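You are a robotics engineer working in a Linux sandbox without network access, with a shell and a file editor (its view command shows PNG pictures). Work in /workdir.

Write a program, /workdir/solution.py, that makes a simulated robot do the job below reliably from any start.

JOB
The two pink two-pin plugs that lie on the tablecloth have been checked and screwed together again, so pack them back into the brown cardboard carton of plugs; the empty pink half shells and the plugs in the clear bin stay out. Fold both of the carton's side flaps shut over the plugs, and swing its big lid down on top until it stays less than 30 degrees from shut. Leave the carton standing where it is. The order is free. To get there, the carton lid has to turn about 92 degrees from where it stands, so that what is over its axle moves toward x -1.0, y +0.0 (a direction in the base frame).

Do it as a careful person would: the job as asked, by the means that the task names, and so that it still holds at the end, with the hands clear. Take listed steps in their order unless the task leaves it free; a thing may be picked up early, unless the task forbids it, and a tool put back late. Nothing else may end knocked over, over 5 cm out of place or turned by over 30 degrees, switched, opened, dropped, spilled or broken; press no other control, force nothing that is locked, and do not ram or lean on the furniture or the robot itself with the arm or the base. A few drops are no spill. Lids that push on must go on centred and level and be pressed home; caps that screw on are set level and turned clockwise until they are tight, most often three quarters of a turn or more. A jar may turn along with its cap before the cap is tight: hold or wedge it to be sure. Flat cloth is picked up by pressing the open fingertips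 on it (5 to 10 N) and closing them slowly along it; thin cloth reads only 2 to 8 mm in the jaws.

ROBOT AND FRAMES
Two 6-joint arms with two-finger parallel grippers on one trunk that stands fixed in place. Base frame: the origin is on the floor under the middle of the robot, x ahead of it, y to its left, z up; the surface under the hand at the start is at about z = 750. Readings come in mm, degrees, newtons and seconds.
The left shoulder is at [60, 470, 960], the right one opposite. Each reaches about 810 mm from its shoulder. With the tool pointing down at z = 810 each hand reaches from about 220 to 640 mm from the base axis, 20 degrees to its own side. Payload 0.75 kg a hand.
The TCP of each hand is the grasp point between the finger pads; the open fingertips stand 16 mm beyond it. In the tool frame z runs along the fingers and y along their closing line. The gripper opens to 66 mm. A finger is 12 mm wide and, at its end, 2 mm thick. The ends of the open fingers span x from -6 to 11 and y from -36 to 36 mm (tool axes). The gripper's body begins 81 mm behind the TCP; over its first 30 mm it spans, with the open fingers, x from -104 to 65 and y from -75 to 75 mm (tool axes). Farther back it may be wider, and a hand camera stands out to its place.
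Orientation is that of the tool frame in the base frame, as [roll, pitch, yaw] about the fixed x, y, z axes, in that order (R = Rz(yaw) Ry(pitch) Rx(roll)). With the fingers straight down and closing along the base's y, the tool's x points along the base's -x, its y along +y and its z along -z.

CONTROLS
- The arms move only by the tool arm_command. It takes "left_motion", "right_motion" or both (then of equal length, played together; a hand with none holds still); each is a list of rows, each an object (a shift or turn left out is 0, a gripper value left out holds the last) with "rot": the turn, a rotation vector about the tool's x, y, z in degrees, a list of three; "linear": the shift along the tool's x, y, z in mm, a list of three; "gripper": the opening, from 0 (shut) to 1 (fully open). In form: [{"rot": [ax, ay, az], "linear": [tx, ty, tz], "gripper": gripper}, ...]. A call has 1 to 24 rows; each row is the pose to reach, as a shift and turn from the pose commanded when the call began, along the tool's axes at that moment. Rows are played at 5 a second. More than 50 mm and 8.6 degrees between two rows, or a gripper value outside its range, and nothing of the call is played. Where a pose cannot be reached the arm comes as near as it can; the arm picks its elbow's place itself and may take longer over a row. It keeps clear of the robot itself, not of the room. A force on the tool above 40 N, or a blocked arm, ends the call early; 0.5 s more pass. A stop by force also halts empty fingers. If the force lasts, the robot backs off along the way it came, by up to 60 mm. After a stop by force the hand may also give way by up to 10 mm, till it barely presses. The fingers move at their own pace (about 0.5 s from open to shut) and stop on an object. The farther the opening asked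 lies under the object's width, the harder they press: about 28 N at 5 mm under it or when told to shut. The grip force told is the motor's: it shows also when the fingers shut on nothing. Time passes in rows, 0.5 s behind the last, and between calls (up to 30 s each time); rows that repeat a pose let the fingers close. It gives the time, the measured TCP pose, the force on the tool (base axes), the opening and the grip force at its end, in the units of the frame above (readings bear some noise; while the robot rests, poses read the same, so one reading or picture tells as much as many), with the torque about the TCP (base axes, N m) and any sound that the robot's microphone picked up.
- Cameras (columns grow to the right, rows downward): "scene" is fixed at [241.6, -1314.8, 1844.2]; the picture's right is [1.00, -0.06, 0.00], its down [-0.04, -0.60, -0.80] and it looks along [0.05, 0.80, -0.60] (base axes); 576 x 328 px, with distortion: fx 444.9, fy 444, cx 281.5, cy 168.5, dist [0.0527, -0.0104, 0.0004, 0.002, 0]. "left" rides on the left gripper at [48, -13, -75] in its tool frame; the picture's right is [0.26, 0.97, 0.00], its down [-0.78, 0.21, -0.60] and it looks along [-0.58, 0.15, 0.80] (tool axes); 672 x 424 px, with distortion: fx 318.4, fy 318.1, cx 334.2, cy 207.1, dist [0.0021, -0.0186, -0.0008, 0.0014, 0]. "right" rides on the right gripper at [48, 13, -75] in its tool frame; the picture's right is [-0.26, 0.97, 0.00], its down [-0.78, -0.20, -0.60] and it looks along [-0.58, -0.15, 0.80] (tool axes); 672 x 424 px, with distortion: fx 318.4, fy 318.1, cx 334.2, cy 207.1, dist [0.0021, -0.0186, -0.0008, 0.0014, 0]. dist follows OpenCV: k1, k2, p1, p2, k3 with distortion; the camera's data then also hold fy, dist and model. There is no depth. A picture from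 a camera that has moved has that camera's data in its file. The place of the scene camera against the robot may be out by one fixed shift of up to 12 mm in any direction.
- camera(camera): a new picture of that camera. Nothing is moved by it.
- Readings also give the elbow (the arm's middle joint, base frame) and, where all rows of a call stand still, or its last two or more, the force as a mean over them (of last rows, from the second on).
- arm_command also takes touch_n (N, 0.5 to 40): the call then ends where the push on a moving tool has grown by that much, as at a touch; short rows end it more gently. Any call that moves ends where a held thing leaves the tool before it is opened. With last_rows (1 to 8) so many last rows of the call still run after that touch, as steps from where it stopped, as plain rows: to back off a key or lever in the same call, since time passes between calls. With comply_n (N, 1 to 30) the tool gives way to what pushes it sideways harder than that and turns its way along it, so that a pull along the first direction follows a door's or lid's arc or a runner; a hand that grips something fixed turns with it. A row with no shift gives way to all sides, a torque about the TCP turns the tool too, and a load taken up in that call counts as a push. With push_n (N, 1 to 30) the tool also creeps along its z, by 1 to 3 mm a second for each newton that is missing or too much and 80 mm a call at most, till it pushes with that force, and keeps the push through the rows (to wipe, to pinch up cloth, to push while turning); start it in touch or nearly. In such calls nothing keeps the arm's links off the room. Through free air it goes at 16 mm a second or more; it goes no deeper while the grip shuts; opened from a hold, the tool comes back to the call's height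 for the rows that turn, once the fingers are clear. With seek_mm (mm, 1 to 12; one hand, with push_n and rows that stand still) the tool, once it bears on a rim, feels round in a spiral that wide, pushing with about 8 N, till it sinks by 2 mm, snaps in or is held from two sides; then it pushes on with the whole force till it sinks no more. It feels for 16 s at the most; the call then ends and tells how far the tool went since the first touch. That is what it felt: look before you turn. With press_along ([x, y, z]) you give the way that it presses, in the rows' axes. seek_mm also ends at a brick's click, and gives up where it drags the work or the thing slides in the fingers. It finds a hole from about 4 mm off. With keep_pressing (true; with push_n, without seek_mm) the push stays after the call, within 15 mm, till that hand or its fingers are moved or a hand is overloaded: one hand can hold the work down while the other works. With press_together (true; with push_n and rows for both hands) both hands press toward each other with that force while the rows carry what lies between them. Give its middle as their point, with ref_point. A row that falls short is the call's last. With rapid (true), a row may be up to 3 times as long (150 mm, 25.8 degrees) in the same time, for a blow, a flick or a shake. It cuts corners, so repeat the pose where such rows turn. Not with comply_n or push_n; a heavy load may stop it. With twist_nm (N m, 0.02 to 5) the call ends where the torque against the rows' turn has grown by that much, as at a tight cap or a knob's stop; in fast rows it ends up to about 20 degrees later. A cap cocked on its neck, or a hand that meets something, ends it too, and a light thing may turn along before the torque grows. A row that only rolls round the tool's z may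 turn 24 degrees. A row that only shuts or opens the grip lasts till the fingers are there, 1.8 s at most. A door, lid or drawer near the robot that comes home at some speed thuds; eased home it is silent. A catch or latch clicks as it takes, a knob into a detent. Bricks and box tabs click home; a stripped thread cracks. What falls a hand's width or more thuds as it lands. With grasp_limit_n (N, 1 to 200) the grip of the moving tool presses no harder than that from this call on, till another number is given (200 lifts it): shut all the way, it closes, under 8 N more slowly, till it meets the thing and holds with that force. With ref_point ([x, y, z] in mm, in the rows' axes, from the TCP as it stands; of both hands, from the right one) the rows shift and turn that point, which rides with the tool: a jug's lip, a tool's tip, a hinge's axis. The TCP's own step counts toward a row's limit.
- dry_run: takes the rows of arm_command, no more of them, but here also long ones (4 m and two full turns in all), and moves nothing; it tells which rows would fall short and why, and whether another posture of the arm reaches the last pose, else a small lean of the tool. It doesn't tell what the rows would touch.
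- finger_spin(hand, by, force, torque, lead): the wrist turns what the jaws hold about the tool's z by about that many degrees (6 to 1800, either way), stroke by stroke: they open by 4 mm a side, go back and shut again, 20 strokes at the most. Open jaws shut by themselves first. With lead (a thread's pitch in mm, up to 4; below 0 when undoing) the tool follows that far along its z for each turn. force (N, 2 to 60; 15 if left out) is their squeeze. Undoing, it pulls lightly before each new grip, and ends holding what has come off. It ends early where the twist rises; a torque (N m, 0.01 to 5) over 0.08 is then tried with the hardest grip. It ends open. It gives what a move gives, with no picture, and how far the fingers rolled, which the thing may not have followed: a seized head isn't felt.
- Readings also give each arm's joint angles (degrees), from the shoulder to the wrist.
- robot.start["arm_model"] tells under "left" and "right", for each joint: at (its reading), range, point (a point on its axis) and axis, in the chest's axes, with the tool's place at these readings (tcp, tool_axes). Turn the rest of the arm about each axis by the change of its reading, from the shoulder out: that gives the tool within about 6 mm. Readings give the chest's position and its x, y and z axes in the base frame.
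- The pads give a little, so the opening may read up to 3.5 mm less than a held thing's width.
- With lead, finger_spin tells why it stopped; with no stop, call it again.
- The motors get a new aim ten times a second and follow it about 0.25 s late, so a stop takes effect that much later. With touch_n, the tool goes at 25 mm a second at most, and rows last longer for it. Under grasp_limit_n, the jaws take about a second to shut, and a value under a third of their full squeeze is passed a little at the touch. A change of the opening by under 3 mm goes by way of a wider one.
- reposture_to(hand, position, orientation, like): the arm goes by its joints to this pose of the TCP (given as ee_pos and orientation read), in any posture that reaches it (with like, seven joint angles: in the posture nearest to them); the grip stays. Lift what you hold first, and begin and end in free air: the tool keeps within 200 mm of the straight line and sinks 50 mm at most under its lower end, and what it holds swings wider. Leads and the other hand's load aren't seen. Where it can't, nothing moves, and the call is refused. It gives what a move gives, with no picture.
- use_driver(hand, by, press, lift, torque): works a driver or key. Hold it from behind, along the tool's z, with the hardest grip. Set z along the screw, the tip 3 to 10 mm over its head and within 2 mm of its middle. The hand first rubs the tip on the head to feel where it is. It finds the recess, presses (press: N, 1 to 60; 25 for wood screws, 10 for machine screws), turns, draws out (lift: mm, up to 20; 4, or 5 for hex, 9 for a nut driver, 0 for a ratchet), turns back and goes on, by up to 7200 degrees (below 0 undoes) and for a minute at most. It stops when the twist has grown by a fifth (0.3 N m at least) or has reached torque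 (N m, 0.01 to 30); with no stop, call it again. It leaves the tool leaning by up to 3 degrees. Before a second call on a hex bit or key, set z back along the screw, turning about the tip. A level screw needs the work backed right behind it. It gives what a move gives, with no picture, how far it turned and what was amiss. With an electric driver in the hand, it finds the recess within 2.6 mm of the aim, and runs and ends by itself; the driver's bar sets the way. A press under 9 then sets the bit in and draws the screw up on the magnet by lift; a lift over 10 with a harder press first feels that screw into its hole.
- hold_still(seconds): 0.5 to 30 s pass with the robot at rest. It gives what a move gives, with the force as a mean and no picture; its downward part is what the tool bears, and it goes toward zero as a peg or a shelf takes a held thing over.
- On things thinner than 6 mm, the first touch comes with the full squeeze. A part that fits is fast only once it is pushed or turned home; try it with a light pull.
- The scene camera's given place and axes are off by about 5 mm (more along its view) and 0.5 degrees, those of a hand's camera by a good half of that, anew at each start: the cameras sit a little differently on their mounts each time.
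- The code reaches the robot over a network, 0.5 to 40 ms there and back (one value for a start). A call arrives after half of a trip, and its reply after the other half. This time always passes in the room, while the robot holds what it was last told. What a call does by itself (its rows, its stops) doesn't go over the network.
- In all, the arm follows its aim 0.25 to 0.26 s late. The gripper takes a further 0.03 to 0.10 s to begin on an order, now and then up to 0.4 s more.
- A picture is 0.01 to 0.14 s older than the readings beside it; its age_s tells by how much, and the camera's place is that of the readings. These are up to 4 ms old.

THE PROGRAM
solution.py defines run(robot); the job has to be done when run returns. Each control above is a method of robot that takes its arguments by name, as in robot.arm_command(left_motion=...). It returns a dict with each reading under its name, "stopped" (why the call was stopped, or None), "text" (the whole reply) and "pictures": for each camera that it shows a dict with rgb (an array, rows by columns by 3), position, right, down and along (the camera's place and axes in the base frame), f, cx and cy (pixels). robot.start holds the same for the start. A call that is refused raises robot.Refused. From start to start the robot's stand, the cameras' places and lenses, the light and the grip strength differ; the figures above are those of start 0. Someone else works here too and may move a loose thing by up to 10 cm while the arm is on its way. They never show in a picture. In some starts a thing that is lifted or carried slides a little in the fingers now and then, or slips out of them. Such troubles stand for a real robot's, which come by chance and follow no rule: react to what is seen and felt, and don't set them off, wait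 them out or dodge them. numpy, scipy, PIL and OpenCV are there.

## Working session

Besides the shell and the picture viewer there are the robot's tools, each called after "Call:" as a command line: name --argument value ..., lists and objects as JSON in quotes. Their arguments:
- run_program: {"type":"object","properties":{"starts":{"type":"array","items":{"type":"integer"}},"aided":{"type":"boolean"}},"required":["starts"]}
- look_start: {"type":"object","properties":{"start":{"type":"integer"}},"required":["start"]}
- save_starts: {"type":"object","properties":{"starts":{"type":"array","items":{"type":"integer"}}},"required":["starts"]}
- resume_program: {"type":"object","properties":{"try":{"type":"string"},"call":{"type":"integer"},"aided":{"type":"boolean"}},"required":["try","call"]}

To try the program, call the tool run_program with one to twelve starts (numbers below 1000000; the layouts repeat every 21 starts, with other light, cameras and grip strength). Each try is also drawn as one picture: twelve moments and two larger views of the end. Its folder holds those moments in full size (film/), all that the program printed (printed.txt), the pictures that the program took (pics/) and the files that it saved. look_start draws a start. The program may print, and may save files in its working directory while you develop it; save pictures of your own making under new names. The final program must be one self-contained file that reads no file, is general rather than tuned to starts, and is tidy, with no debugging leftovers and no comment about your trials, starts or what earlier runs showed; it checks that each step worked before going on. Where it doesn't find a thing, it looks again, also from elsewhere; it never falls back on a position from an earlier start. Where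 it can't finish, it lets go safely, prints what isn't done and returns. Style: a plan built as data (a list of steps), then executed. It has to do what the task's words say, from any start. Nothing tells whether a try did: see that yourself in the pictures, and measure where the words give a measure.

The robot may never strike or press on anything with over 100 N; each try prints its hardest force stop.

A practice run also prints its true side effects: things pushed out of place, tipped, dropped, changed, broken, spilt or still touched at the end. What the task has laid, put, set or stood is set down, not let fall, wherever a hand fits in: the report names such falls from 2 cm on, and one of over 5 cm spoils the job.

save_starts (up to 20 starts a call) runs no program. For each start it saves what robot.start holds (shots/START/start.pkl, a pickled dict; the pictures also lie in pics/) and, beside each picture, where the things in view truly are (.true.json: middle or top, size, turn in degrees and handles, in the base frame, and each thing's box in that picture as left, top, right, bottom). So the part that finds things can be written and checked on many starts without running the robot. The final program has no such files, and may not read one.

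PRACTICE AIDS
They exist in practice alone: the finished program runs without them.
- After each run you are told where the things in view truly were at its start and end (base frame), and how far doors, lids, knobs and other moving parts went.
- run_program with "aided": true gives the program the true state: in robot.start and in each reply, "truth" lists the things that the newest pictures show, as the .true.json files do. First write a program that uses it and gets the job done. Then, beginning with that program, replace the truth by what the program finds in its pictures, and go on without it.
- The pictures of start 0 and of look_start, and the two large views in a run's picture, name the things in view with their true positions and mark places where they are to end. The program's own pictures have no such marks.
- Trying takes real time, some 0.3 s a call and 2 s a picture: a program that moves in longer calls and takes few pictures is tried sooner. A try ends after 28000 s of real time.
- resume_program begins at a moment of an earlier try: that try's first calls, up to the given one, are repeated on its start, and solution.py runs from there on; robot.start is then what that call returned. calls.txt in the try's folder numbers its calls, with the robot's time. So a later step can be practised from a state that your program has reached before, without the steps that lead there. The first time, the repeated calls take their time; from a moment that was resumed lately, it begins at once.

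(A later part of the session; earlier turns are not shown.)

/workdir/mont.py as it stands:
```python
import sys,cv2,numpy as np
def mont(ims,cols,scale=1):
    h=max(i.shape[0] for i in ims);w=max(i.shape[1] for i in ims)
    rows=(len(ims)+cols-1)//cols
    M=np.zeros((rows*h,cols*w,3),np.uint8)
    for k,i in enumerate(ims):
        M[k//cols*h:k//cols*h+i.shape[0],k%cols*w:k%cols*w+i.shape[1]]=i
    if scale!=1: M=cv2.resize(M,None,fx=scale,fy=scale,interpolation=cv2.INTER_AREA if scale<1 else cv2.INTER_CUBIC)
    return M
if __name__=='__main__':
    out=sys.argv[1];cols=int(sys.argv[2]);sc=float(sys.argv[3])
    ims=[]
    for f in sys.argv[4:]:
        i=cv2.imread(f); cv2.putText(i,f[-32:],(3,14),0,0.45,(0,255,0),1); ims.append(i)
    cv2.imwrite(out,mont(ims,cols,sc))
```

```bash
cd /workdir; ls; ls runs; cat lib0.py; cat vis1.py
```

```text
col.py
e1.py
e2.py
e3.py
e4.py
e5.py
fits.pkl
fits2.pkl
lib0.py
lst.py
mont.py
pics
runs
sh.npy
shots
solution.py
start0
t1.py
t2.py
t3.py
t4.py
v
vis1.py
viz.py
003_start4
004_start4
005_start4
006_start14
006_start3
006_start4
007_start3
007_start8
import numpy as np, pickle
from scipy.spatial.transform import Rotation as Rot
np.set_printoptions(precision=1,suppress=True,linewidth=200)
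def rpy(a): return Rot.from_euler('xyz',a,degrees=True).as_matrix()
def rv(v): return Rot.from_rotvec(np.array(v,float),degrees=True).as_matrix()
DOWN=rpy([180,0,180])
def ori(yaw=0,pitch=0,roll=0):
    # pitch>0: fingers point toward -x (to the robot); roll>0: fingers point toward +y
    return rv([roll,0,0])@rv([0,pitch,0])@rv([0,0,yaw])@DOWN
class Dev:
    def __init__(s,robot):
        s.r=robot; s.last=robot.start; s.log=[]
        s.cmd={h:(np.array(s.last[h+'_ee_pos'],float),rpy(s.last[h+'_orientation'])) for h in('left','right')}
        s.n=0
    def pose(s,h): return np.array(s.last[h+'_ee_pos'],float),rpy(s.last[h+'_orientation'])
    def path(s,h,pts,step,rstep):
        p0,R0=s.cmd[h]; out=[]
        for p,R in pts:
            p=np.array(p,float); R=R0 if R is None else R
            w=Rot.from_matrix(R0.T@R).as_rotvec(degrees=True)
            n=max(1,int(np.ceil(max(np.linalg.norm(p-p0)/step,np.linalg.norm(w)/rstep))))
            for k in range(1,n+1): out.append((p0+(p-p0)*k/n,R0@rv(w*k/n)))
            p0,R0=p,R
        return out
    def go(s,step=30,rstep=7,hold=0,grip=None,quiet=False,full=False,**kw):
        paths={h:s.path(h,kw.pop(h),step,rstep) for h in('left','right') if h in kw}
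        n=max(len(p) for p in paths.values())+hold
        for h in paths: paths[h]+= [paths[h][-1]]*(n-len(paths[h]))
        for a in range(0,n,24):
            args={}
            for h,pa in paths.items():
                p0,R0=s.cmd[h]; rows=[]
                for p,R in pa[a:a+24]:
                    row={'linear':(R0.T@(p-p0)).tolist(),'rot':Rot.from_matrix(R0.T@R).as_rotvec(degrees=True).tolist()}
                    if grip is not None: row['gripper']=grip
                    rows.append(row)
                args[h+'_motion']=rows
            s.last=s.r.arm_command(**args,**kw); s.n+=1
            for h,pa in paths.items(): s.cmd[h]=pa[a:a+24][-1]
            if full: print(s.last['text'],list(s.last['pictures']))
            short=[l for l in s.last['text'].split('\n') if 'reach' in l or 'short' in l]
            if s.last['stopped'] or short:
                print('STOP',s.last['stopped'],short)
                for h in paths: s.cmd[h]=s.pose(h)
                break
        if not quiet:
            for h in paths:
                p,R=s.pose(h)
                print(s.n,'t',s.last['clock'],h,'cmd',s.cmd[h][0],'err',p-s.cmd[h][0],Rot.from_matrix(R@s.cmd[h][1].T).as_rotvec(degrees=True),'F',s.last[h+'_force'],'gap',s.last[h+'_finger_gap'],'tip',p+16*R[:,2])
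            s.truth(s.last)
        return s.last
    def truth(s,r):
        t=r.get('truth')
        if t:
            if isinstance(t,dict): t=t.get('things',t)
            m=str({x['name'].replace('carton ','')[:6]:x['now'] for x in t if 'now' in x})+str([x['pivot'] for x in t if x['name']=='carton lid'])+str([(x['centre'],x['yaw'],x.get('tilt')) for x in t if x['name'] in('plug cover',)])
            if m!=getattr(s,'lastm',''): print('    truth',m)
            s.lastm=m
    def pic(s,c,tag=''):
        r=s.r.camera(camera=c); s.n+=1
        s.log.append((tag,c,r)); s.truth(r); return r
    def save(s,name='log.pkl'): pickle.dump(s.log,open(name,'wb'))
class Kin:
    def __init__(s,start,h):
        m=start['arm_model'][h]; idx=[i for i,a in enumerate(m['axis']) if np.linalg.norm(a)>.5]
        C=np.array(start['chest axes'],float).T; c=np.array(start['chest position'],float)
        s.idx=idx; s.q0=np.array(m['at'])[idx]; s.lim=np.array(m['range'])[idx]
        s.pt=np.array(m['point'])[idx]@C.T+c; s.ax=np.array(m['axis'])[idx]@C.T; s.ax/=np.linalg.norm(s.ax,axis=1)[:,None]
        s.p0=C@np.array(m['tcp'])+c; s.R0=Rot.from_matrix(C@np.array(m['tool_axes']).T).as_matrix()
    def fk(s,q,jac=False):
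        R=np.eye(3);t=np.zeros(3);A=[];P=[]
        for a,p,d in zip(s.ax,s.pt,np.array(q)-s.q0):
            A.append(R@a);P.append(R@p+t)
            r=rv(a*d); t=t+R@(p-r@p); R=R@r
        p=R@s.p0+t;A=np.array(A)
        if jac: return p,R@s.R0,np.vstack([np.cross(A,p-np.array(P)).T*np.pi/180,A.T])
        return p,R@s.R0
    def ik(s,p,R,q=None):
        q=np.array(s.q0 if q is None else q,float)
        for i in range(40):
            pc,Rc,J=s.fk(q,True); e=np.r_[p-pc,Rot.from_matrix(R@Rc.T).as_rotvec(degrees=True)]
            if np.abs(e).max()<.05: break
            dq=np.linalg.solve(J.T@J+1e-3*np.eye(6),J.T@e); dq*=min(1,20/np.abs(dq).max())
            q=np.clip(q+dq,s.lim[:,0],s.lim[:,1]); q[2]=max(q[2],13)
        return q,np.abs(e).max()

def tip(p,R): return (np.array(p,float)-16*R[:,2],R)
import numpy as np, cv2
from scipy import ndimage
from scipy.spatial.transform import Rotation
def turn(v): return Rotation.from_rotvec(np.asarray(v,float),degrees=True).as_matrix()
def turn_of(R): return Rotation.from_matrix(R).as_rotvec(degrees=True)
def frame(R=np.eye(3),p=(0,0,0)):
    T=np.eye(4);T[:3,:3]=R;T[:3,3]=p;return T
def apply(T,P): return np.asarray(P,float)@T[:3,:3].T+T[:3,3]
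inv=np.linalg.inv
def nudge(x): return frame(turn(x[:3]),x[3:6])
def tool_reading(r,h): return frame(Rotation.from_euler('xyz',r[h+'_orientation'],degrees=True).as_matrix(),r[h+'_ee_pos'])
def cam_reading(c): return frame(Rotation.from_matrix(np.array([c['right'],c['down'],c['along']]).T).as_matrix(),c['position'])
def finger(gap,side):
    g=gap/2
    P=[(x,g+y,16) for x in(-6,11) for y in(0,2)]+[(x,g+y,-42) for x in(-26,27) for y in(3,27)]+[(x,g+y,-66) for x in(-32,32) for y in(3,29)]
    return np.array(P,float)*[1,side,1]
class View:
    def __init__(s,c,mount=None,gap=66):
        s.K=np.array([[c['f'],0,c['cx']],[0,c.get('fy',c['f']),c['cy']],[0,0,1]])
        h,w=c['rgb'].shape[:2]
        mx,my=cv2.initUndistortRectifyMap(s.K,np.array(c.get('dist',np.zeros(5)),float),None,s.K,(w,h),cv2.CV_32FC1)
        s.rgb=cv2.remap(np.ascontiguousarray(c['rgb']),mx,my,cv2.INTER_LINEAR,borderMode=cv2.BORDER_REPLICATE)
        s.pose=cam_reading(c)
        hid=np.zeros((h,w),np.uint8)
        if mount is not None:
            for side in(-1,1):
                u=s.pixels(apply(inv(mount),finger(gap,side)))
                cv2.fillConvexPoly(hid,cv2.convexHull(u.astype(np.int32)),1)
            hid=cv2.dilate(hid,cv2.getStructuringElement(cv2.MORPH_ELLIPSE,(25,25)))
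        s.free=(hid==0)&(mx>0)&(mx<w-1)&(my>0)&(my<h-1)
        L=np.log(cv2.GaussianBlur(s.rgb.astype(np.float32),(0,0),.6)+8)
        s.light=L.mean(2); red=L[...,0]-L[...,1]; yel=L[...,1]-L[...,2]
        grey=s.free&(yel<np.percentile(yel[s.free],45))
        s.red=red-np.median(red[grey]); s.yellow=yel-np.median(yel[grey])
    def card_edge(s):
        G=cv2.GaussianBlur(s.rgb[...,1].astype(np.float32),(0,0),.6)+8
        return (G*(1-np.exp(-s.yellow))/100*np.clip((1.05-s.yellow-np.maximum(s.red-.3,0))/.25,0,1)).astype(np.float32)
    def pixels(s,P):
        z=np.maximum(P[...,2:],4); return P[...,:2]/z*[s.K[0,0],s.K[1,1]]+s.K[:2,2]
    def card(s):
        return (np.clip((s.yellow-.12)/.14,0,1)*np.clip((.95-s.yellow-np.maximum(s.red-.3,0))/.3,0,1)).astype(np.float32)
def sample(im,u): return ndimage.map_coordinates(im,[u[...,1],u[...,0]],order=1,cval=0,output=np.float32)
NAMES='a b h ln lw n0 n1 w0 w1 L Lc yc lip lp lm fy hx hz lipx lipy n0t n1t w0t w1t r0 lpt lmt e0 e1 lipm'.split()
SH=np.array([56,92.5,92, 44,53,-47,46,-47,46, 107,84,-30,25,92,92,91.5,56,93,0,0.,-47,46,-47,46,0,92,92,0,0,25])
def carton_faces(angles,sh=SH):
    a,b,h,ln,lw,n0,n1,w0,w1,L,Lc,yc,lip,lp,lm,fy,hx,hz,lipx,lipy,n0t,n1t,w0t,w1t,r0,lpt,lmt,e0,e1,lipm=sh
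    box=np.array([(-a,-b),(a,-b),(a,b),(-a,b)])
    F=[[(*box[i],0),(*box[i-1],0),(*box[i-1],h),(*box[i],h)] for i in range(4)]+[[(*c,h) for c in box]]
    for s,t,l,x0,x1,x0t,x1t in((-1,angles[0],ln,n0,n1,n0t,n1t),(1,angles[1],lw,w0,w1,w0t,w1t)):
        t=np.radians(t);y=s*(fy-l*np.cos(t));z=h+l*np.sin(t)
        F.append([(x0,s*fy,h),(x1,s*fy,h),(x1t,y,z),(x0t,y,z)])
    t=np.radians(angles[2])
    def lid(r,y,d=0): return (hx-r*np.cos(t)-d*np.sin(t),y,hz+r*np.sin(t)-d*np.cos(t))
    F.append([lid(-1.5,-lm),lid(-1.5,lp),lid(L,lpt),lid(L,yc),lid(Lc,-lmt)])
    F.append([lid(L,lpt-e0),lid(L,yc),lid(L+lipx,yc,lip),lid(L+lipx,lpt-e0,lip)])
    F.append([lid(L,yc),lid(Lc,-lmt+e1),lid(Lc+lipy,-lmt+e1,lipm),lid(L+lipy,yc,lipm)])
    return [np.array(f,float) for f in F]
def silhouette(view,faces,scale=1):
    h,w=view.free.shape; m=np.zeros((int(h*scale),int(w*scale)),np.uint8)
    for f in faces: cv2.fillConvexPoly(m,np.round(((view.pixels(f)+.5)*scale-.5)*16).astype(np.int32),1,shift=4)
    return m
def outline(view,faces,spacing=5):
    """weights on the vertices for points on the silhouette, and outward normals"""
    V=np.concatenate(faces); u=view.pixels(V); W=[];N=[];k=0;seen=set()
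    for f in faces:
        for i in range(len(f)):
            a,b=k+i,k+(i+1)%len(f); key=tuple(np.round(V[a]+V[b],1))
            d=u[b]-u[a]; n=min(int(np.hypot(*d)/spacing),80)
            if key in seen or n<1 or min(V[a,2],V[b,2])<10: continue
            seen.add(key); t=(np.arange(n)+.5)/n; w=np.zeros((n,len(V))); w[:,a]=1-t; w[:,b]=t
            W.append(w);N.append(np.tile([d[1],-d[0]]/np.hypot(*d),(n,1)))
        k+=len(f)
    W=np.concatenate(W);N=np.concatenate(N); p=view.pixels(W@V); m=silhouette(view,faces,2)
    plus,minus=[sample(m,(p+s*N)*2+.5)>.5 for s in(1.2,-2.5)]; plus2,minus2=[sample(m,(p+s*N)*2+.5)>.5 for s in(2.5,-1.2)]
    keep=((~plus&minus&~plus2)|(plus2&~minus2&~minus))&(sample(view.free.view(np.uint8),p)>.99)
    return W[keep],(N*np.where(plus2,-1,1)[:,None])[keep]
def find_edges(view,feature,p,N,reach):
    s=np.arange(-reach-3,reach+3.1,.5); u=p[:,None]+s[None,:,None]*N[:,None]; T=N[:,::-1]*[1,-1]
    prof=sum(sample(feature,u+k*T[:,None]) for k in(-1.5,0,1.5))/3
    ok=ndimage.minimum_filter1d(sample(view.free.view(np.uint8),u),11,axis=1)>.99
    step=-ndimage.gaussian_filter1d(prof,2.4,axis=1,order=1)*2.4*2.5*ok
    score=step*np.exp(-.5*(s/reach)**2)*(np.abs(s)<=reach)
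    i=np.clip(score.argmax(1),1,len(s)-2);r=np.arange(len(p));a,b,c=step[r,i-1],step[r,i],step[r,i+1]
    return s[i]+.25*np.clip((a-c)/np.minimum(a-2*b+c,-1e-6),-2,2),b
def fit_outline(view,feature,model,sigma,x=None,reaches=(20,14,10,7,5,4,3,3),least=.06,spacing=5):
    sigma=np.asarray(sigma,float); x=np.zeros(len(sigma)) if x is None else np.array(x,float)
    for reach in reaches:
        faces=model(x); W,N=outline(view,faces,spacing)
        if len(W)<8: return x,np.zeros((len(x),len(x))),0,0
        V=np.concatenate(faces); p=view.pixels(W@V)
        off,strength=find_edges(view,feature,p,N,reach)
        J=np.stack([((view.pixels(W@np.concatenate(model(x+e*.02)))-p)*N).sum(1)/.02 for e in np.eye(len(x))],1)
        w0=np.clip(strength/least-.5,0,1); dx=np.zeros(len(x)); noise=max(1.5,reach/2)
        for _ in range(6):
            r=off-J@dx; w=w0/(1+(r/(.3*reach))**2)/noise**2
            H=J.T@(J*w[:,None]); dx=np.linalg.solve(H+np.diag(sigma**-2),J.T@(w*off)-x/sigma**2)
        x=x+dx
    good=(w0>.5)&(np.abs(off-J@dx)<1.5)
    fit_outline.last=(p,N,off,good,J,w)
    return x,H,good.mean(),good.sum()
def coarse_turn(view,feature,faces,limit=70):
    """turn of the faces about the camera that lays their silhouette best on the feature"""
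    k=.25; f=cv2.resize((feature-.5)*view.free,None,fx=k,fy=k,interpolation=cv2.INTER_AREA).astype(np.float32); n=int(limit*k)
    f=cv2.copyMakeBorder(f,n,n,n,n,cv2.BORDER_CONSTANT,value=0); best=(-1e9,None)
    c=np.concatenate(faces).mean(0); c/=np.linalg.norm(c)
    for roll in(-8,-4,0,4,8):
        R=turn(c*roll); m=silhouette(view,[q@R.T for q in faces],k)
        t=(2.*m-cv2.dilate(m,np.ones((7,7),np.uint8))).astype(np.float32)
        sc=cv2.matchTemplate(f,t,cv2.TM_CCORR); _,v,_,(i,j)=cv2.minMaxLoc(sc)
        if v>best[0]:
            d=c/c[2]+[(i-n)/k/view.K[0,0],(j-n)/k/view.K[1,1],0]; d/=np.linalg.norm(d)
            best=(v,turn(np.degrees(np.cross(c,d)))@R)
    return best[1]
def show(view,faces,s=1):
    im=cv2.resize(view.rgb[:,:,::-1],None,fx=s,fy=s,interpolation=cv2.INTER_CUBIC).copy()
    fr=cv2.resize(view.free.view(np.uint8),None,fx=s,fy=s); im[cv2.morphologyEx(fr,cv2.MORPH_GRADIENT,np.ones((2,2)))>0]=(255,128,0)
    p,N,off,good,_,_=fit_outline.last
    for q,g in zip(p,good): cv2.circle(im,tuple(np.round(((q+.5)*s-.5)*16).astype(int)),20,(0,255,0) if g else (0,0,255),-1,cv2.LINE_AA,4)
    return im
```

View /workdir/start0/pics/000_scene.png

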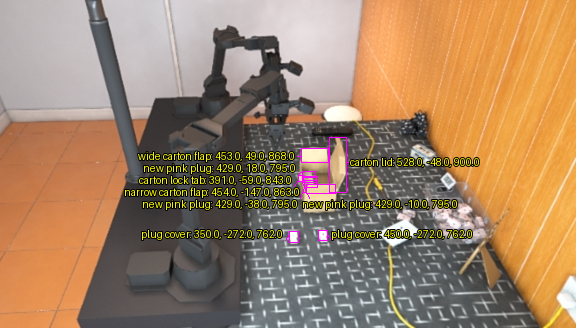

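```bash
cd /workdir; cat e5.py; cat t2.py; cat t4.py; python3 - <<'E'
import pickle,numpy as np
np.set_printoptions(precision=2,suppress=True,linewidth=200)
s=pickle.load(open('shots/0/start.pkl','rb'))
print(s.keys())
for h in('left','right'):
    for k,v in s['arm_model'][h].items(): print(h,k,v)
print({k:(v if k!='rgb' else v.shape) for k,v in s['pictures']['right'].items()})
print(np.load('sh.npy'))
E
```

```text
def run(robot):
    d=Dev(robot); rng=np.random.default_rng(1); out=[]
    d.go(left=[([300,330,1020],ori())],right=[([300,-330,1000],ori())],hold=1,quiet=True)
    K={h:Kin(robot.start,h) for h in('left','right')}
    for k in range(45):
        a={}
        for h,s in(('left',1),('right',-1)):
            if k%3==0: a[h]=[([rng.uniform(320,440),s*rng.uniform(190,300),rng.uniform(930,990)],ori(-s*rng.uniform(0,90),rng.uniform(-20,0),-s*rng.uniform(0,20)))]
            else: a[h]=[(d.cmd[h][0]+rng.normal(size=3)*[5,5,8],d.cmd[h][1])]
        d.go(**a,hold=1,quiet=True,step=30 if k%3==0 else 6)
        for h in a:
            q=np.array(d.last[h+'_joint angles'])[K[h].idx]
            out.append((h,K[h].ik(*d.cmd[h],q)[0],q,K[h].fk(q)[0]-d.pose(h)[0]))
    pickle.dump(out,open('lag.pkl','wb'))
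from vis1 import *
import pickle,time
from mont import mont
np.set_printoptions(precision=1,suppress=True,linewidth=200)
ANG=np.array([103.2,105.4,106.6]);Y={3:-50,4:0,14:50}
logs={s:pickle.load(open(f'runs/006_start{s}/log.pkl','rb')) for s in Y}
D=[]
for s,i,h,tool,x,H,q,J,mount in pickle.load(open('fits.pkl','rb')):
    if i<3 : continue
    v=View(logs[s][i][2]['pictures'][h],mount); D.append(dict(s=s,i=i,h=h,tool=tool,x=x,J=J,mount=mount,v=v,f=v.card_edge()))
sh=SH.copy();sg=np.full(len(sh),5.);sg[:3]=.05;sg[15:18]=1
def mk(d):
    C=frame(p=(454,Y[d['s']],750))
    def model(x,s=None):
        T=inv(d['tool']@nudge(x)@d['mount'])@C; return [apply(T,f) for f in carton_faces(ANG,sh if s is None else s)]
    return model
for it in range(9):
    A=np.diag(sg**-2.);b=(SH-sh)/sg**2;qs=[]
    for d in D:
        m=mk(d); d['x'],d['H'],q,n=fit_outline(d['v'],d['f'],m,[8,8,8,30,30,30],d['x'],reaches=(10,7,7) if it<4 else (5,4,3),least=.03);qs.append(q);d['q']=q
        faces=m(d['x']);W,N=outline(d['v'],faces);p=d['v'].pixels(W@np.concatenate(faces));reach=8 if it<4 else 4
        off,st=find_edges(d['v'],d['f'],p,N,reach);w=np.clip(st/.03-.5,0,1)/(1+(off/(.3*reach))**2)
        Js=np.stack([((d['v'].pixels(W@np.concatenate(m(d['x'],sh+e*.02)))-p)*N).sum(1)/.02 for e in np.eye(len(sh))],1)
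        Jx=np.stack([((d['v'].pixels(W@np.concatenate(m(d['x']+e*.02)))-p)*N).sum(1)/.02 for e in np.eye(6)],1)
        Js=Js*np.sqrt(w)[:,None];Jx=Jx*np.sqrt(w)[:,None];o=off*np.sqrt(w)
        Pm=np.eye(len(o))-Jx@np.linalg.pinv(Jx); A+=Js.T@Pm@Js; b+=Js.T@Pm@o
    sh=sh+np.linalg.solve(A,b); print(it,np.mean(qs))
print(dict(zip(NAMES,np.round(sh,1).tolist())))
ims=[]
for d in D:
    m=mk(d); d['x'],d['H'],q,n=fit_outline(d['v'],d['f'],m,[8,8,8,30,30,30],d['x'],reaches=(4,3,3),least=.03); ims.append(show(d['v'],m(d['x'])))
    R=d['tool'][:3,:3];print(d['s'],d['i'],d['h'][0],R@d['x'][:3],R@d['x'][3:],f'{q:.2f}')
pickle.dump([{k:d[k] for k in d if k not in 'vf'} for d in D],open('fits2.pkl','wb'));np.save('sh.npy',sh)
cv2.imwrite('v/a.png',mont([i[:,130:540] for i in ims[1::5]],4,1))
from vis1 import *
from lib0 import Kin
import pickle
from mont import mont
O={4:[0.1,-0.4,0.7,2.,-3.1,3.7,0.2,-0.2,0.,-3.3,0.3,0.7],3:[-0.6,-0.1,0.,1.8,0.1,-5.,-0.1,0.1,-0.1,3.9,1.9,-4.3]}
ims=[]
for s,y0,ii in((4,0,((14,450),(15,450),(19,350))),(3,-50,((15,450),(16,450),(20,350)))):
    log=pickle.load(open(f'runs/006_start{s}/log.pkl','rb'));st=log[0][2];K=Kin(st,'right');o=np.array(O[s])
    mount=inv(tool_reading(st,'right'))@cam_reading(st['pictures']['right'])
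    for i,x in ii:
        r=log[i][2];v=View(r['pictures']['right'],mount);q=np.array(r['right_joint angles'])[K.idx]
        p,R=K.fk(q);p2,R2=K.fk(q+o[:6]);T=frame(R2,p2)@inv(frame(R,p))@v.pose@inv(mount)@frame(turn(o[6:9]),o[9:])@mount
        k=6;a,b=np.meshgrid(np.arange(-30,30,1/k),np.arange(-40,50,1/k))
        u=v.pixels(apply(inv(T),np.dstack([a+x,b+y0-222,a*0+766]))).astype(np.float32)
        m=cv2.remap(v.rgb[:,:,::-1],u[...,0],u[...,1],cv2.INTER_CUBIC)
        for g in range(-20,30,10):
            for h in range(-30,50,10): cv2.drawMarker(m,((g+30)*k,(h+40)*k),(0,200,0) if g or h else (0,0,255),0,7)
        ims.append(m)
cv2.imwrite('v/a.png',mont(ims[:2]+ims[3:],5))
dict_keys(['stopped', 'text', 'clock', 'left_ee_pos', 'left_orientation', 'left_force', 'left_torque', 'left_finger_gap', 'left_grip_force', 'left_joint angles', 'left_elbow', 'right_ee_pos', 'right_orientation', 'right_force', 'right_torque', 'right_finger_gap', 'right_grip_force', 'right_joint angles', 'right_elbow', 'chest position', 'chest axes', 'pictures', 'arm_model'])
left at [61.14, 24.86, 0.0, 46.59, 0.09, 109.4, 61.06]
left range [[-175.0, 175.0], [-104.0, 70.0], [0.0, 0.0], [2.0, 178.0], [-175.0, 175.0], [-105.0, 126.0], [-175.0, 175.0]]
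left point [[60.0, 470.0, -48.1], [60.0, 470.0, 0.0], [60.0, 470.0, 0.0], [147.0, 312.2, 247.2], [238.5, 146.2, 310.8], [284.3, 63.1, 342.6], [283.4, 64.4, 237.9]]
left axis [[0.0, 0.0, -1.0], [0.8758, 0.4827, 0.0], [0.0, 0.0, 0.0], [0.8758, 0.4827, 0.0], [-0.4576, 0.8303, -0.3181], [0.876, 0.4823, -0.0014], [0.0084, -0.0123, 0.9999]]
left slides [False, False, False, False, False, False, False]
left tcp [282.7, 65.6, 142.9]
left tool_axes [[-1.0, 0.0011, 0.0076], [0.0011, 0.9999, 0.0123], [-0.0076, 0.0123, -0.9999]]
right at [49.27, 0.58, 0.0, 80.72, 0.03, 99.31, 49.21]
right range [[-175.0, 175.0], [-104.0, 70.0], [0.0, 0.0], [2.0, 178.0], [-175.0, 175.0], [-105.0, 126.0], [-175.0, 175.0]]
right point [[60.0, -470.0, -48.0], [60.0, -470.0, 0.0], [60.0, -470.0, 0.0], [100.8, -422.6, 299.4], [229.9, -272.7, 329.6], [294.4, -197.8, 344.7], [293.6, -198.7, 240.0]]
right axis [[0.0, 0.0, 1.0], [-0.7578, 0.6525, 0.0], [0.0, 0.0, 0.0], [-0.7578, 0.6525, 0.0], [0.645, 0.7491, 0.1512], [-0.7578, 0.6525, 0.0006], [-0.0074, -0.0077, -0.9999]]
right slides [False, False, False, False, False, False, False]
right tcp [293.0, -199.4, 145.0]
right tool_axes [[-1.0, -0.0004, 0.0066], [-0.0004, 1.0, -0.0077], [-0.0066, -0.0077, -0.9999]]
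{'position': array([ 244.5, -185.4, 1179.9]), 'right': array([ 0.26,  0.97, -0.01]), 'down': array([ 0.78, -0.2 ,  0.59]), 'along': array([ 0.57, -0.16, -0.8 ]), 'f': 318.4, 'cx': 334.2, 'cy': 207.1, 'fy': 318.1, 'dist': array([ 0.  , -0.02, -0.  ,  0.  ,  0.  ]), 'model': 'radial', 'age_s': 0.069, 'rgb': (424, 672, 3)}
[ 56.08  92.46  91.99  43.61  51.57 -50.14  52.7  -50.89  52.85 107.8   82.29 -25.72  20.24  90.65  90.2   92.61  58.15  92.32  -0.89  -1.65 -44.46  48.05 -49.51  48.13   0.    91.86  90.11   0.41
  -0.55  27.75]
```

```bash
cd /workdir; cat shots/0/pics/*scene*true.json | python3 -c "
import json,sys
d=json.load(sys.stdin)
d=d.get('things',d) if isinstance(d,dict) else d
for t in d: print(t)
"
```

```text
{'name': 'upper-row plug', 'centre': [450.0, -272.0, 754.0], 'size': [28.0, 43.0, 8.0], 'yaw': 0.0, 'tilt': 0, 'foot_top_z': [750.0, 758.0]}
{'name': 'upper-row plug', 'centre': [350.0, -272.0, 754.0], 'size': [28.0, 43.0, 8.0], 'yaw': 0.0, 'tilt': 0, 'foot_top_z': [750.0, 758.0]}
{'name': 'narrow carton flap', 'centre': [454.0, -147.0, 863.0], 'moves': 'turns', 'axis': [1.0, 0.0, 0.0], 'pivot': [400.0, -142.0, 842.0], 'now': 103.2, 'shut_open': [0.0, 120.0], 'box': [306, 184, 335, 193]}
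{'name': 'wide carton flap', 'centre': [453.0, 49.0, 868.0], 'moves': 'turns', 'axis': [-1.0, 0.0, 0.0], 'pivot': [400.0, 41.0, 842.0], 'now': 105.4, 'shut_open': [0.0, 120.0], 'box': [301, 148, 328, 162]}
{'name': 'carton lid', 'centre': [528.0, -48.0, 900.0], 'handles': [[542.0, -50.0, 945.0]], 'moves': 'turns', 'axis': [0.0, 1.0, 0.0], 'pivot': [510.0, -50.0, 843.0], 'now': 106.6, 'shut_open': [0.0, 150.0], 'box': [329, 137, 346, 192]}
{'name': 'carton lock tab', 'centre': [391.0, -59.0, 843.0], 'moves': 'turns', 'axis': [0.0, -1.0, 0.0], 'pivot': [399.0, -50.0, 840.0], 'now': 165.1, 'shut_open': [0.0, 120.0], 'box': [298, 175, 303, 181]}
{'name': 'new pink plug', 'centre': [430.0, -124.0, 795.0], 'size': [28.0, 58.0, 16.0], 'yaw': -90.0, 'tilt': 0, 'foot_top_z': [787.0, 803.0]}
{'name': 'new pink plug', 'centre': [429.0, 18.0, 795.0], 'size': [28.0, 58.0, 16.0], 'yaw': -90.0, 'tilt': 0, 'foot_top_z': [787.0, 803.0], 'box': [302, 171, 315, 177]}
{'name': 'new pink plug', 'centre': [429.0, -10.0, 795.0], 'size': [28.0, 58.0, 16.0], 'yaw': -90.0, 'tilt': 0, 'foot_top_z': [787.0, 803.0], 'box': [302, 176, 317, 182]}
{'name': 'new pink plug', 'centre': [430.0, -95.0, 795.0], 'size': [28.0, 58.0, 16.0], 'yaw': -90.0, 'tilt': 0, 'foot_top_z': [787.0, 803.0]}
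{'name': 'plug cover', 'centre': [350.0, -272.0, 762.0], 'size': [28.0, 43.0, 8.0], 'yaw': 0.0, 'tilt': 0, 'foot_top_z': [758.0, 766.0], 'box': [289, 231, 298, 242]}
{'name': 'plug pin', 'centre': [344.0, -249.0, 757.0], 'size': [6.0, 29.0, 9.0], 'yaw': 0.0, 'tilt': 1, 'foot_top_z': [752.0, 761.0]}
{'name': 'plug pin', 'centre': [356.0, -249.0, 757.0], 'size': [6.0, 29.0, 9.0], 'yaw': 0.0, 'tilt': 1, 'foot_top_z': [752.0, 761.0]}
{'name': 'new pink plug', 'centre': [429.0, -38.0, 795.0], 'size': [28.0, 58.0, 16.0], 'yaw': -90.0, 'tilt': 0, 'foot_top_z': [787.0, 803.0], 'box': [304, 180, 317, 187]}
{'name': 'new pink plug', 'centre': [430.0, -66.0, 795.0], 'size': [28.0, 58.0, 16.0], 'yaw': -90.0, 'tilt': 0, 'foot_top_z': [787.0, 803.0]}
{'name': 'plug cover', 'centre': [450.0, -272.0, 762.0], 'size': [28.0, 43.0, 8.0], 'yaw': 0.0, 'tilt': 0, 'foot_top_z': [758.0, 766.0], 'box': [318, 230, 327, 240]}
```

```bash
cd /workdir; cat > a1.py <<'E'
import pickle,numpy as np
from lib0 import *
np.set_printoptions(precision=2,suppress=True,linewidth=200)
import matplotlib; matplotlib.use('Agg'); import matplotlib.pyplot as plt
fig,ax=plt.subplots(4,6,figsize=(18,10))
r=0
for s in(3,8):
    L=pickle.load(open(f'runs/007_start{s}/lag.pkl','rb'))
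    for h in('left','right'):
        qc=np.array([l[1] for l in L if l[0]==h]);qm=np.array([l[2] for l in L if l[0]==h])
        e=qm-qc; d=qc[1:]-qm[:-1]
        for j in range(6):
            ax[r,j].plot(np.clip(d[:,j],-5,5),e[1:,j],'.');ax[r,j].grid();ax[r,j].set_title(f'{s}{h}{j}')
        r+=1
plt.tight_layout();plt.savefig('v/a.png',dpi=70)
E
python3 a1.py
```

```text
Traceback (most recent call last):
  File "/workdir/a1.py", line 4, in <module>
    import matplotlib; matplotlib.use('Agg'); import matplotlib.pyplot as plt
    ^^^^^^^^^^^^^^^^^
ModuleNotFoundError: No module named 'matplotlib'
```

```bash
cd /workdir; cat > a1.py <<'E'
import pickle,numpy as np,cv2
from lib0 import *
np.set_printoptions(precision=2,suppress=True,linewidth=200)
im=np.full((800,1500,3),255,np.uint8)
r=0
for s in(3,8):
    L=pickle.load(open(f'runs/007_start{s}/lag.pkl','rb'))
    for h in('left','right'):
        qc=np.array([l[1] for l in L if l[0]==h]);qm=np.array([l[2] for l in L if l[0]==h])
        e=qm-qc; d=qc[1:]-qm[:-1]
        for j in range(6):
            x0,y0=j*250+125,r*200+100
            cv2.line(im,(x0-110,y0),(x0+110,y0),(200,200,200));cv2.line(im,(x0,y0-90),(x0,y0+90),(200,200,200))
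            for k in(-1,1): cv2.line(im,(x0-110,y0+k*40),(x0+110,y0+k*40),(230,230,230))
            for a,b in zip(np.clip(d[:,j],-5,5),e[1:,j]): cv2.circle(im,(int(x0+a*20),int(y0-b*40)),2,(255,0,0),-1)
        big=np.abs(d)>2
        print(s,h,'pos',np.array([np.median(e[1:,j][d[:,j]>2]) for j in range(6)]),'neg',np.array([np.median(e[1:,j][d[:,j]<-2]) for j in range(6)]))
        r+=1
cv2.imwrite('v/a.png',im)
E
python3 a1.py
```

```text
3 left pos [-0.48 -0.83 -0.36  0.66 -0.39 -0.86] neg [-0.09  0.85  0.58  0.75  0.14 -0.42]
3 right pos [-0.09 -0.67 -0.45 -0.26 -0.01 -0.33] neg [0.13 1.15 0.61 0.14 0.24 0.33]
8 left pos [-0.31 -0.5  -0.27  0.38 -0.17 -0.54] neg [ 0.08  1.06  0.61  0.64  0.1  -0.2 ]
8 right pos [-0.29 -0.63 -0.42  0.43 -0.11 -0.52] neg [ 0.07  1.06  0.48  0.7   0.38 -0.07]
```

View /workdir/v/a.png

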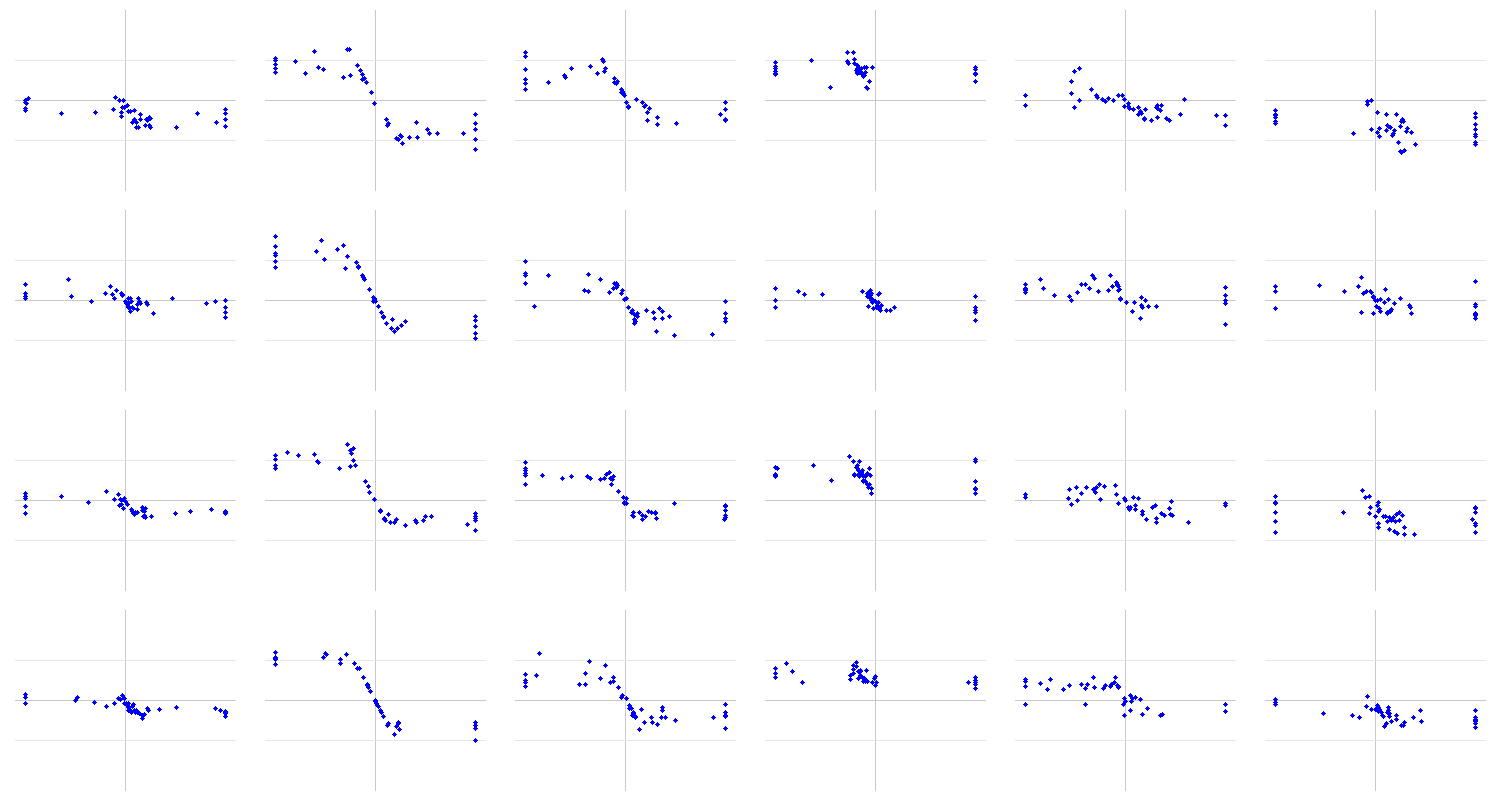

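```bash
cd /workdir; cat e4.py; python3 - <<'E'
import pickle,numpy as np,cv2
from mont import mont
ims=[]
for s in(3,4,14):
    log=pickle.load(open(f'runs/006_start{s}/log.pkl','rb'))
    print([(i,t,c) for i,(t,c,r) in enumerate(log)]) if s==3 else 0
    for i in (15,20):
        ims.append(log[i][2]['pictures'][log[i][1]]['rgb'][:,:,::-1])
cv2.imwrite('v/a.png',mont(ims,2))
E
```

```text
def run(robot):
    d=Dev(robot); y0=[t['pivot'][1] for t in robot.start['truth'] if t['name']=='carton lid'][0]
    K={h:Kin(robot.start,h) for h in('left','right')}
    for c in('scene','left','right'): d.log.append(('start',c,robot.start))
    def pic(h,tag):
        r=d.pic(h,tag); r.update({k:v for k,v in d.last.items() if k not in r})
    def view(h,R,target,dist,tag,a=0.0):
        ray=R@rv([0,a,0])@np.array([-.52,-.15 if h=='right' else .15,.84]); 
        p=np.array(target)-ray*dist-R@np.array([48,13 if h=='right' else -13,-75])
        q=np.array(d.last[h+'_joint angles'])[K[h].idx]
        for pp,RR in d.path(h,[(p,R)],30,7):
            q,e=K[h].ik(pp,RR,q)
            if e>.5 or q[2]<18 or q[4]>118: print('skip',h,tag,p); return
        d.go(**{h:[(p,R)]},hold=1); pic(h,tag)
    C=[454,y0,830]
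    d.go(left=[([300,330,1050],ori())],hold=1)
    for k,(yaw,pit,rol,dist) in enumerate([(0,0,10,330),(0,0,10,270),(0,-20,5,300),(45,0,0,340),(45,0,0,270),(90,0,0,340),(90,10,-10,300),(90,0,15,330),(90,0,15,260),(90,-5,35,300),(120,0,0,320)]):
        view('right',ori(yaw,pit,rol),C,dist,f'c{k}')
    R=ori(90,0,15)
    for x in(450,350):
        for k,z in enumerate((900,860,820,795)):
            d.go(right=[tip([x,y0-222,z-16],R)],hold=1); pic('right',f'p{x}_{k}')
        d.go(right=[tip([x,y0-222,900],R)],hold=1)
    d.go(right=[([330,-300,1050],ori())],hold=1)
    for k,(yaw,pit,rol,dist) in enumerate([(0,0,-10,330),(-45,0,0,340),(-45,0,0,270),(-90,0,0,340),(-90,10,10,300),(-90,0,-15,330),(-90,0,-15,260),(-120,0,0,320)]):
        view('left',ori(yaw,pit,rol),C,dist,f'c{k}')
    d.go(left=[([300,230,1050],ori(-90,0,-20))],hold=1)
    d.go(left=[([300,190,1000],ori(-90,0,-50))],right=[([300,-60,960],ori())],hold=1); pic('left','hand0');pic('scene','hand0')
    d.go(right=[([300,-60,960],ori(90))],hold=1); pic('left','hand1');pic('scene','hand1')
    d.save()
[(0, 'start', 'scene'), (1, 'start', 'left'), (2, 'start', 'right'), (3, 'c0', 'right'), (4, 'c1', 'right'), (5, 'c2', 'right'), (6, 'c3', 'right'), (7, 'c4', 'right'), (8, 'c5', 'right'), (9, 'c7', 'right'), (10, 'c8', 'right'), (11, 'c9', 'right'), (12, 'c10', 'right'), (13, 'p450_0', 'right'), (14, 'p450_1', 'right'), (15, 'p450_2', 'right'), (16, 'p450_3', 'right'), (17, 'p350_0', 'right'), (18, 'p350_1', 'right'), (19, 'p350_2', 'right'), (20, 'p350_3', 'right'), (21, 'c1', 'left'), (22, 'c3', 'left'), (23, 'c5', 'left'), (24, 'c6', 'left'), (25, 'hand0', 'left'), (26, 'hand0', 'scene'), (27, 'hand1', 'left'), (28, 'hand1', 'scene')]
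```

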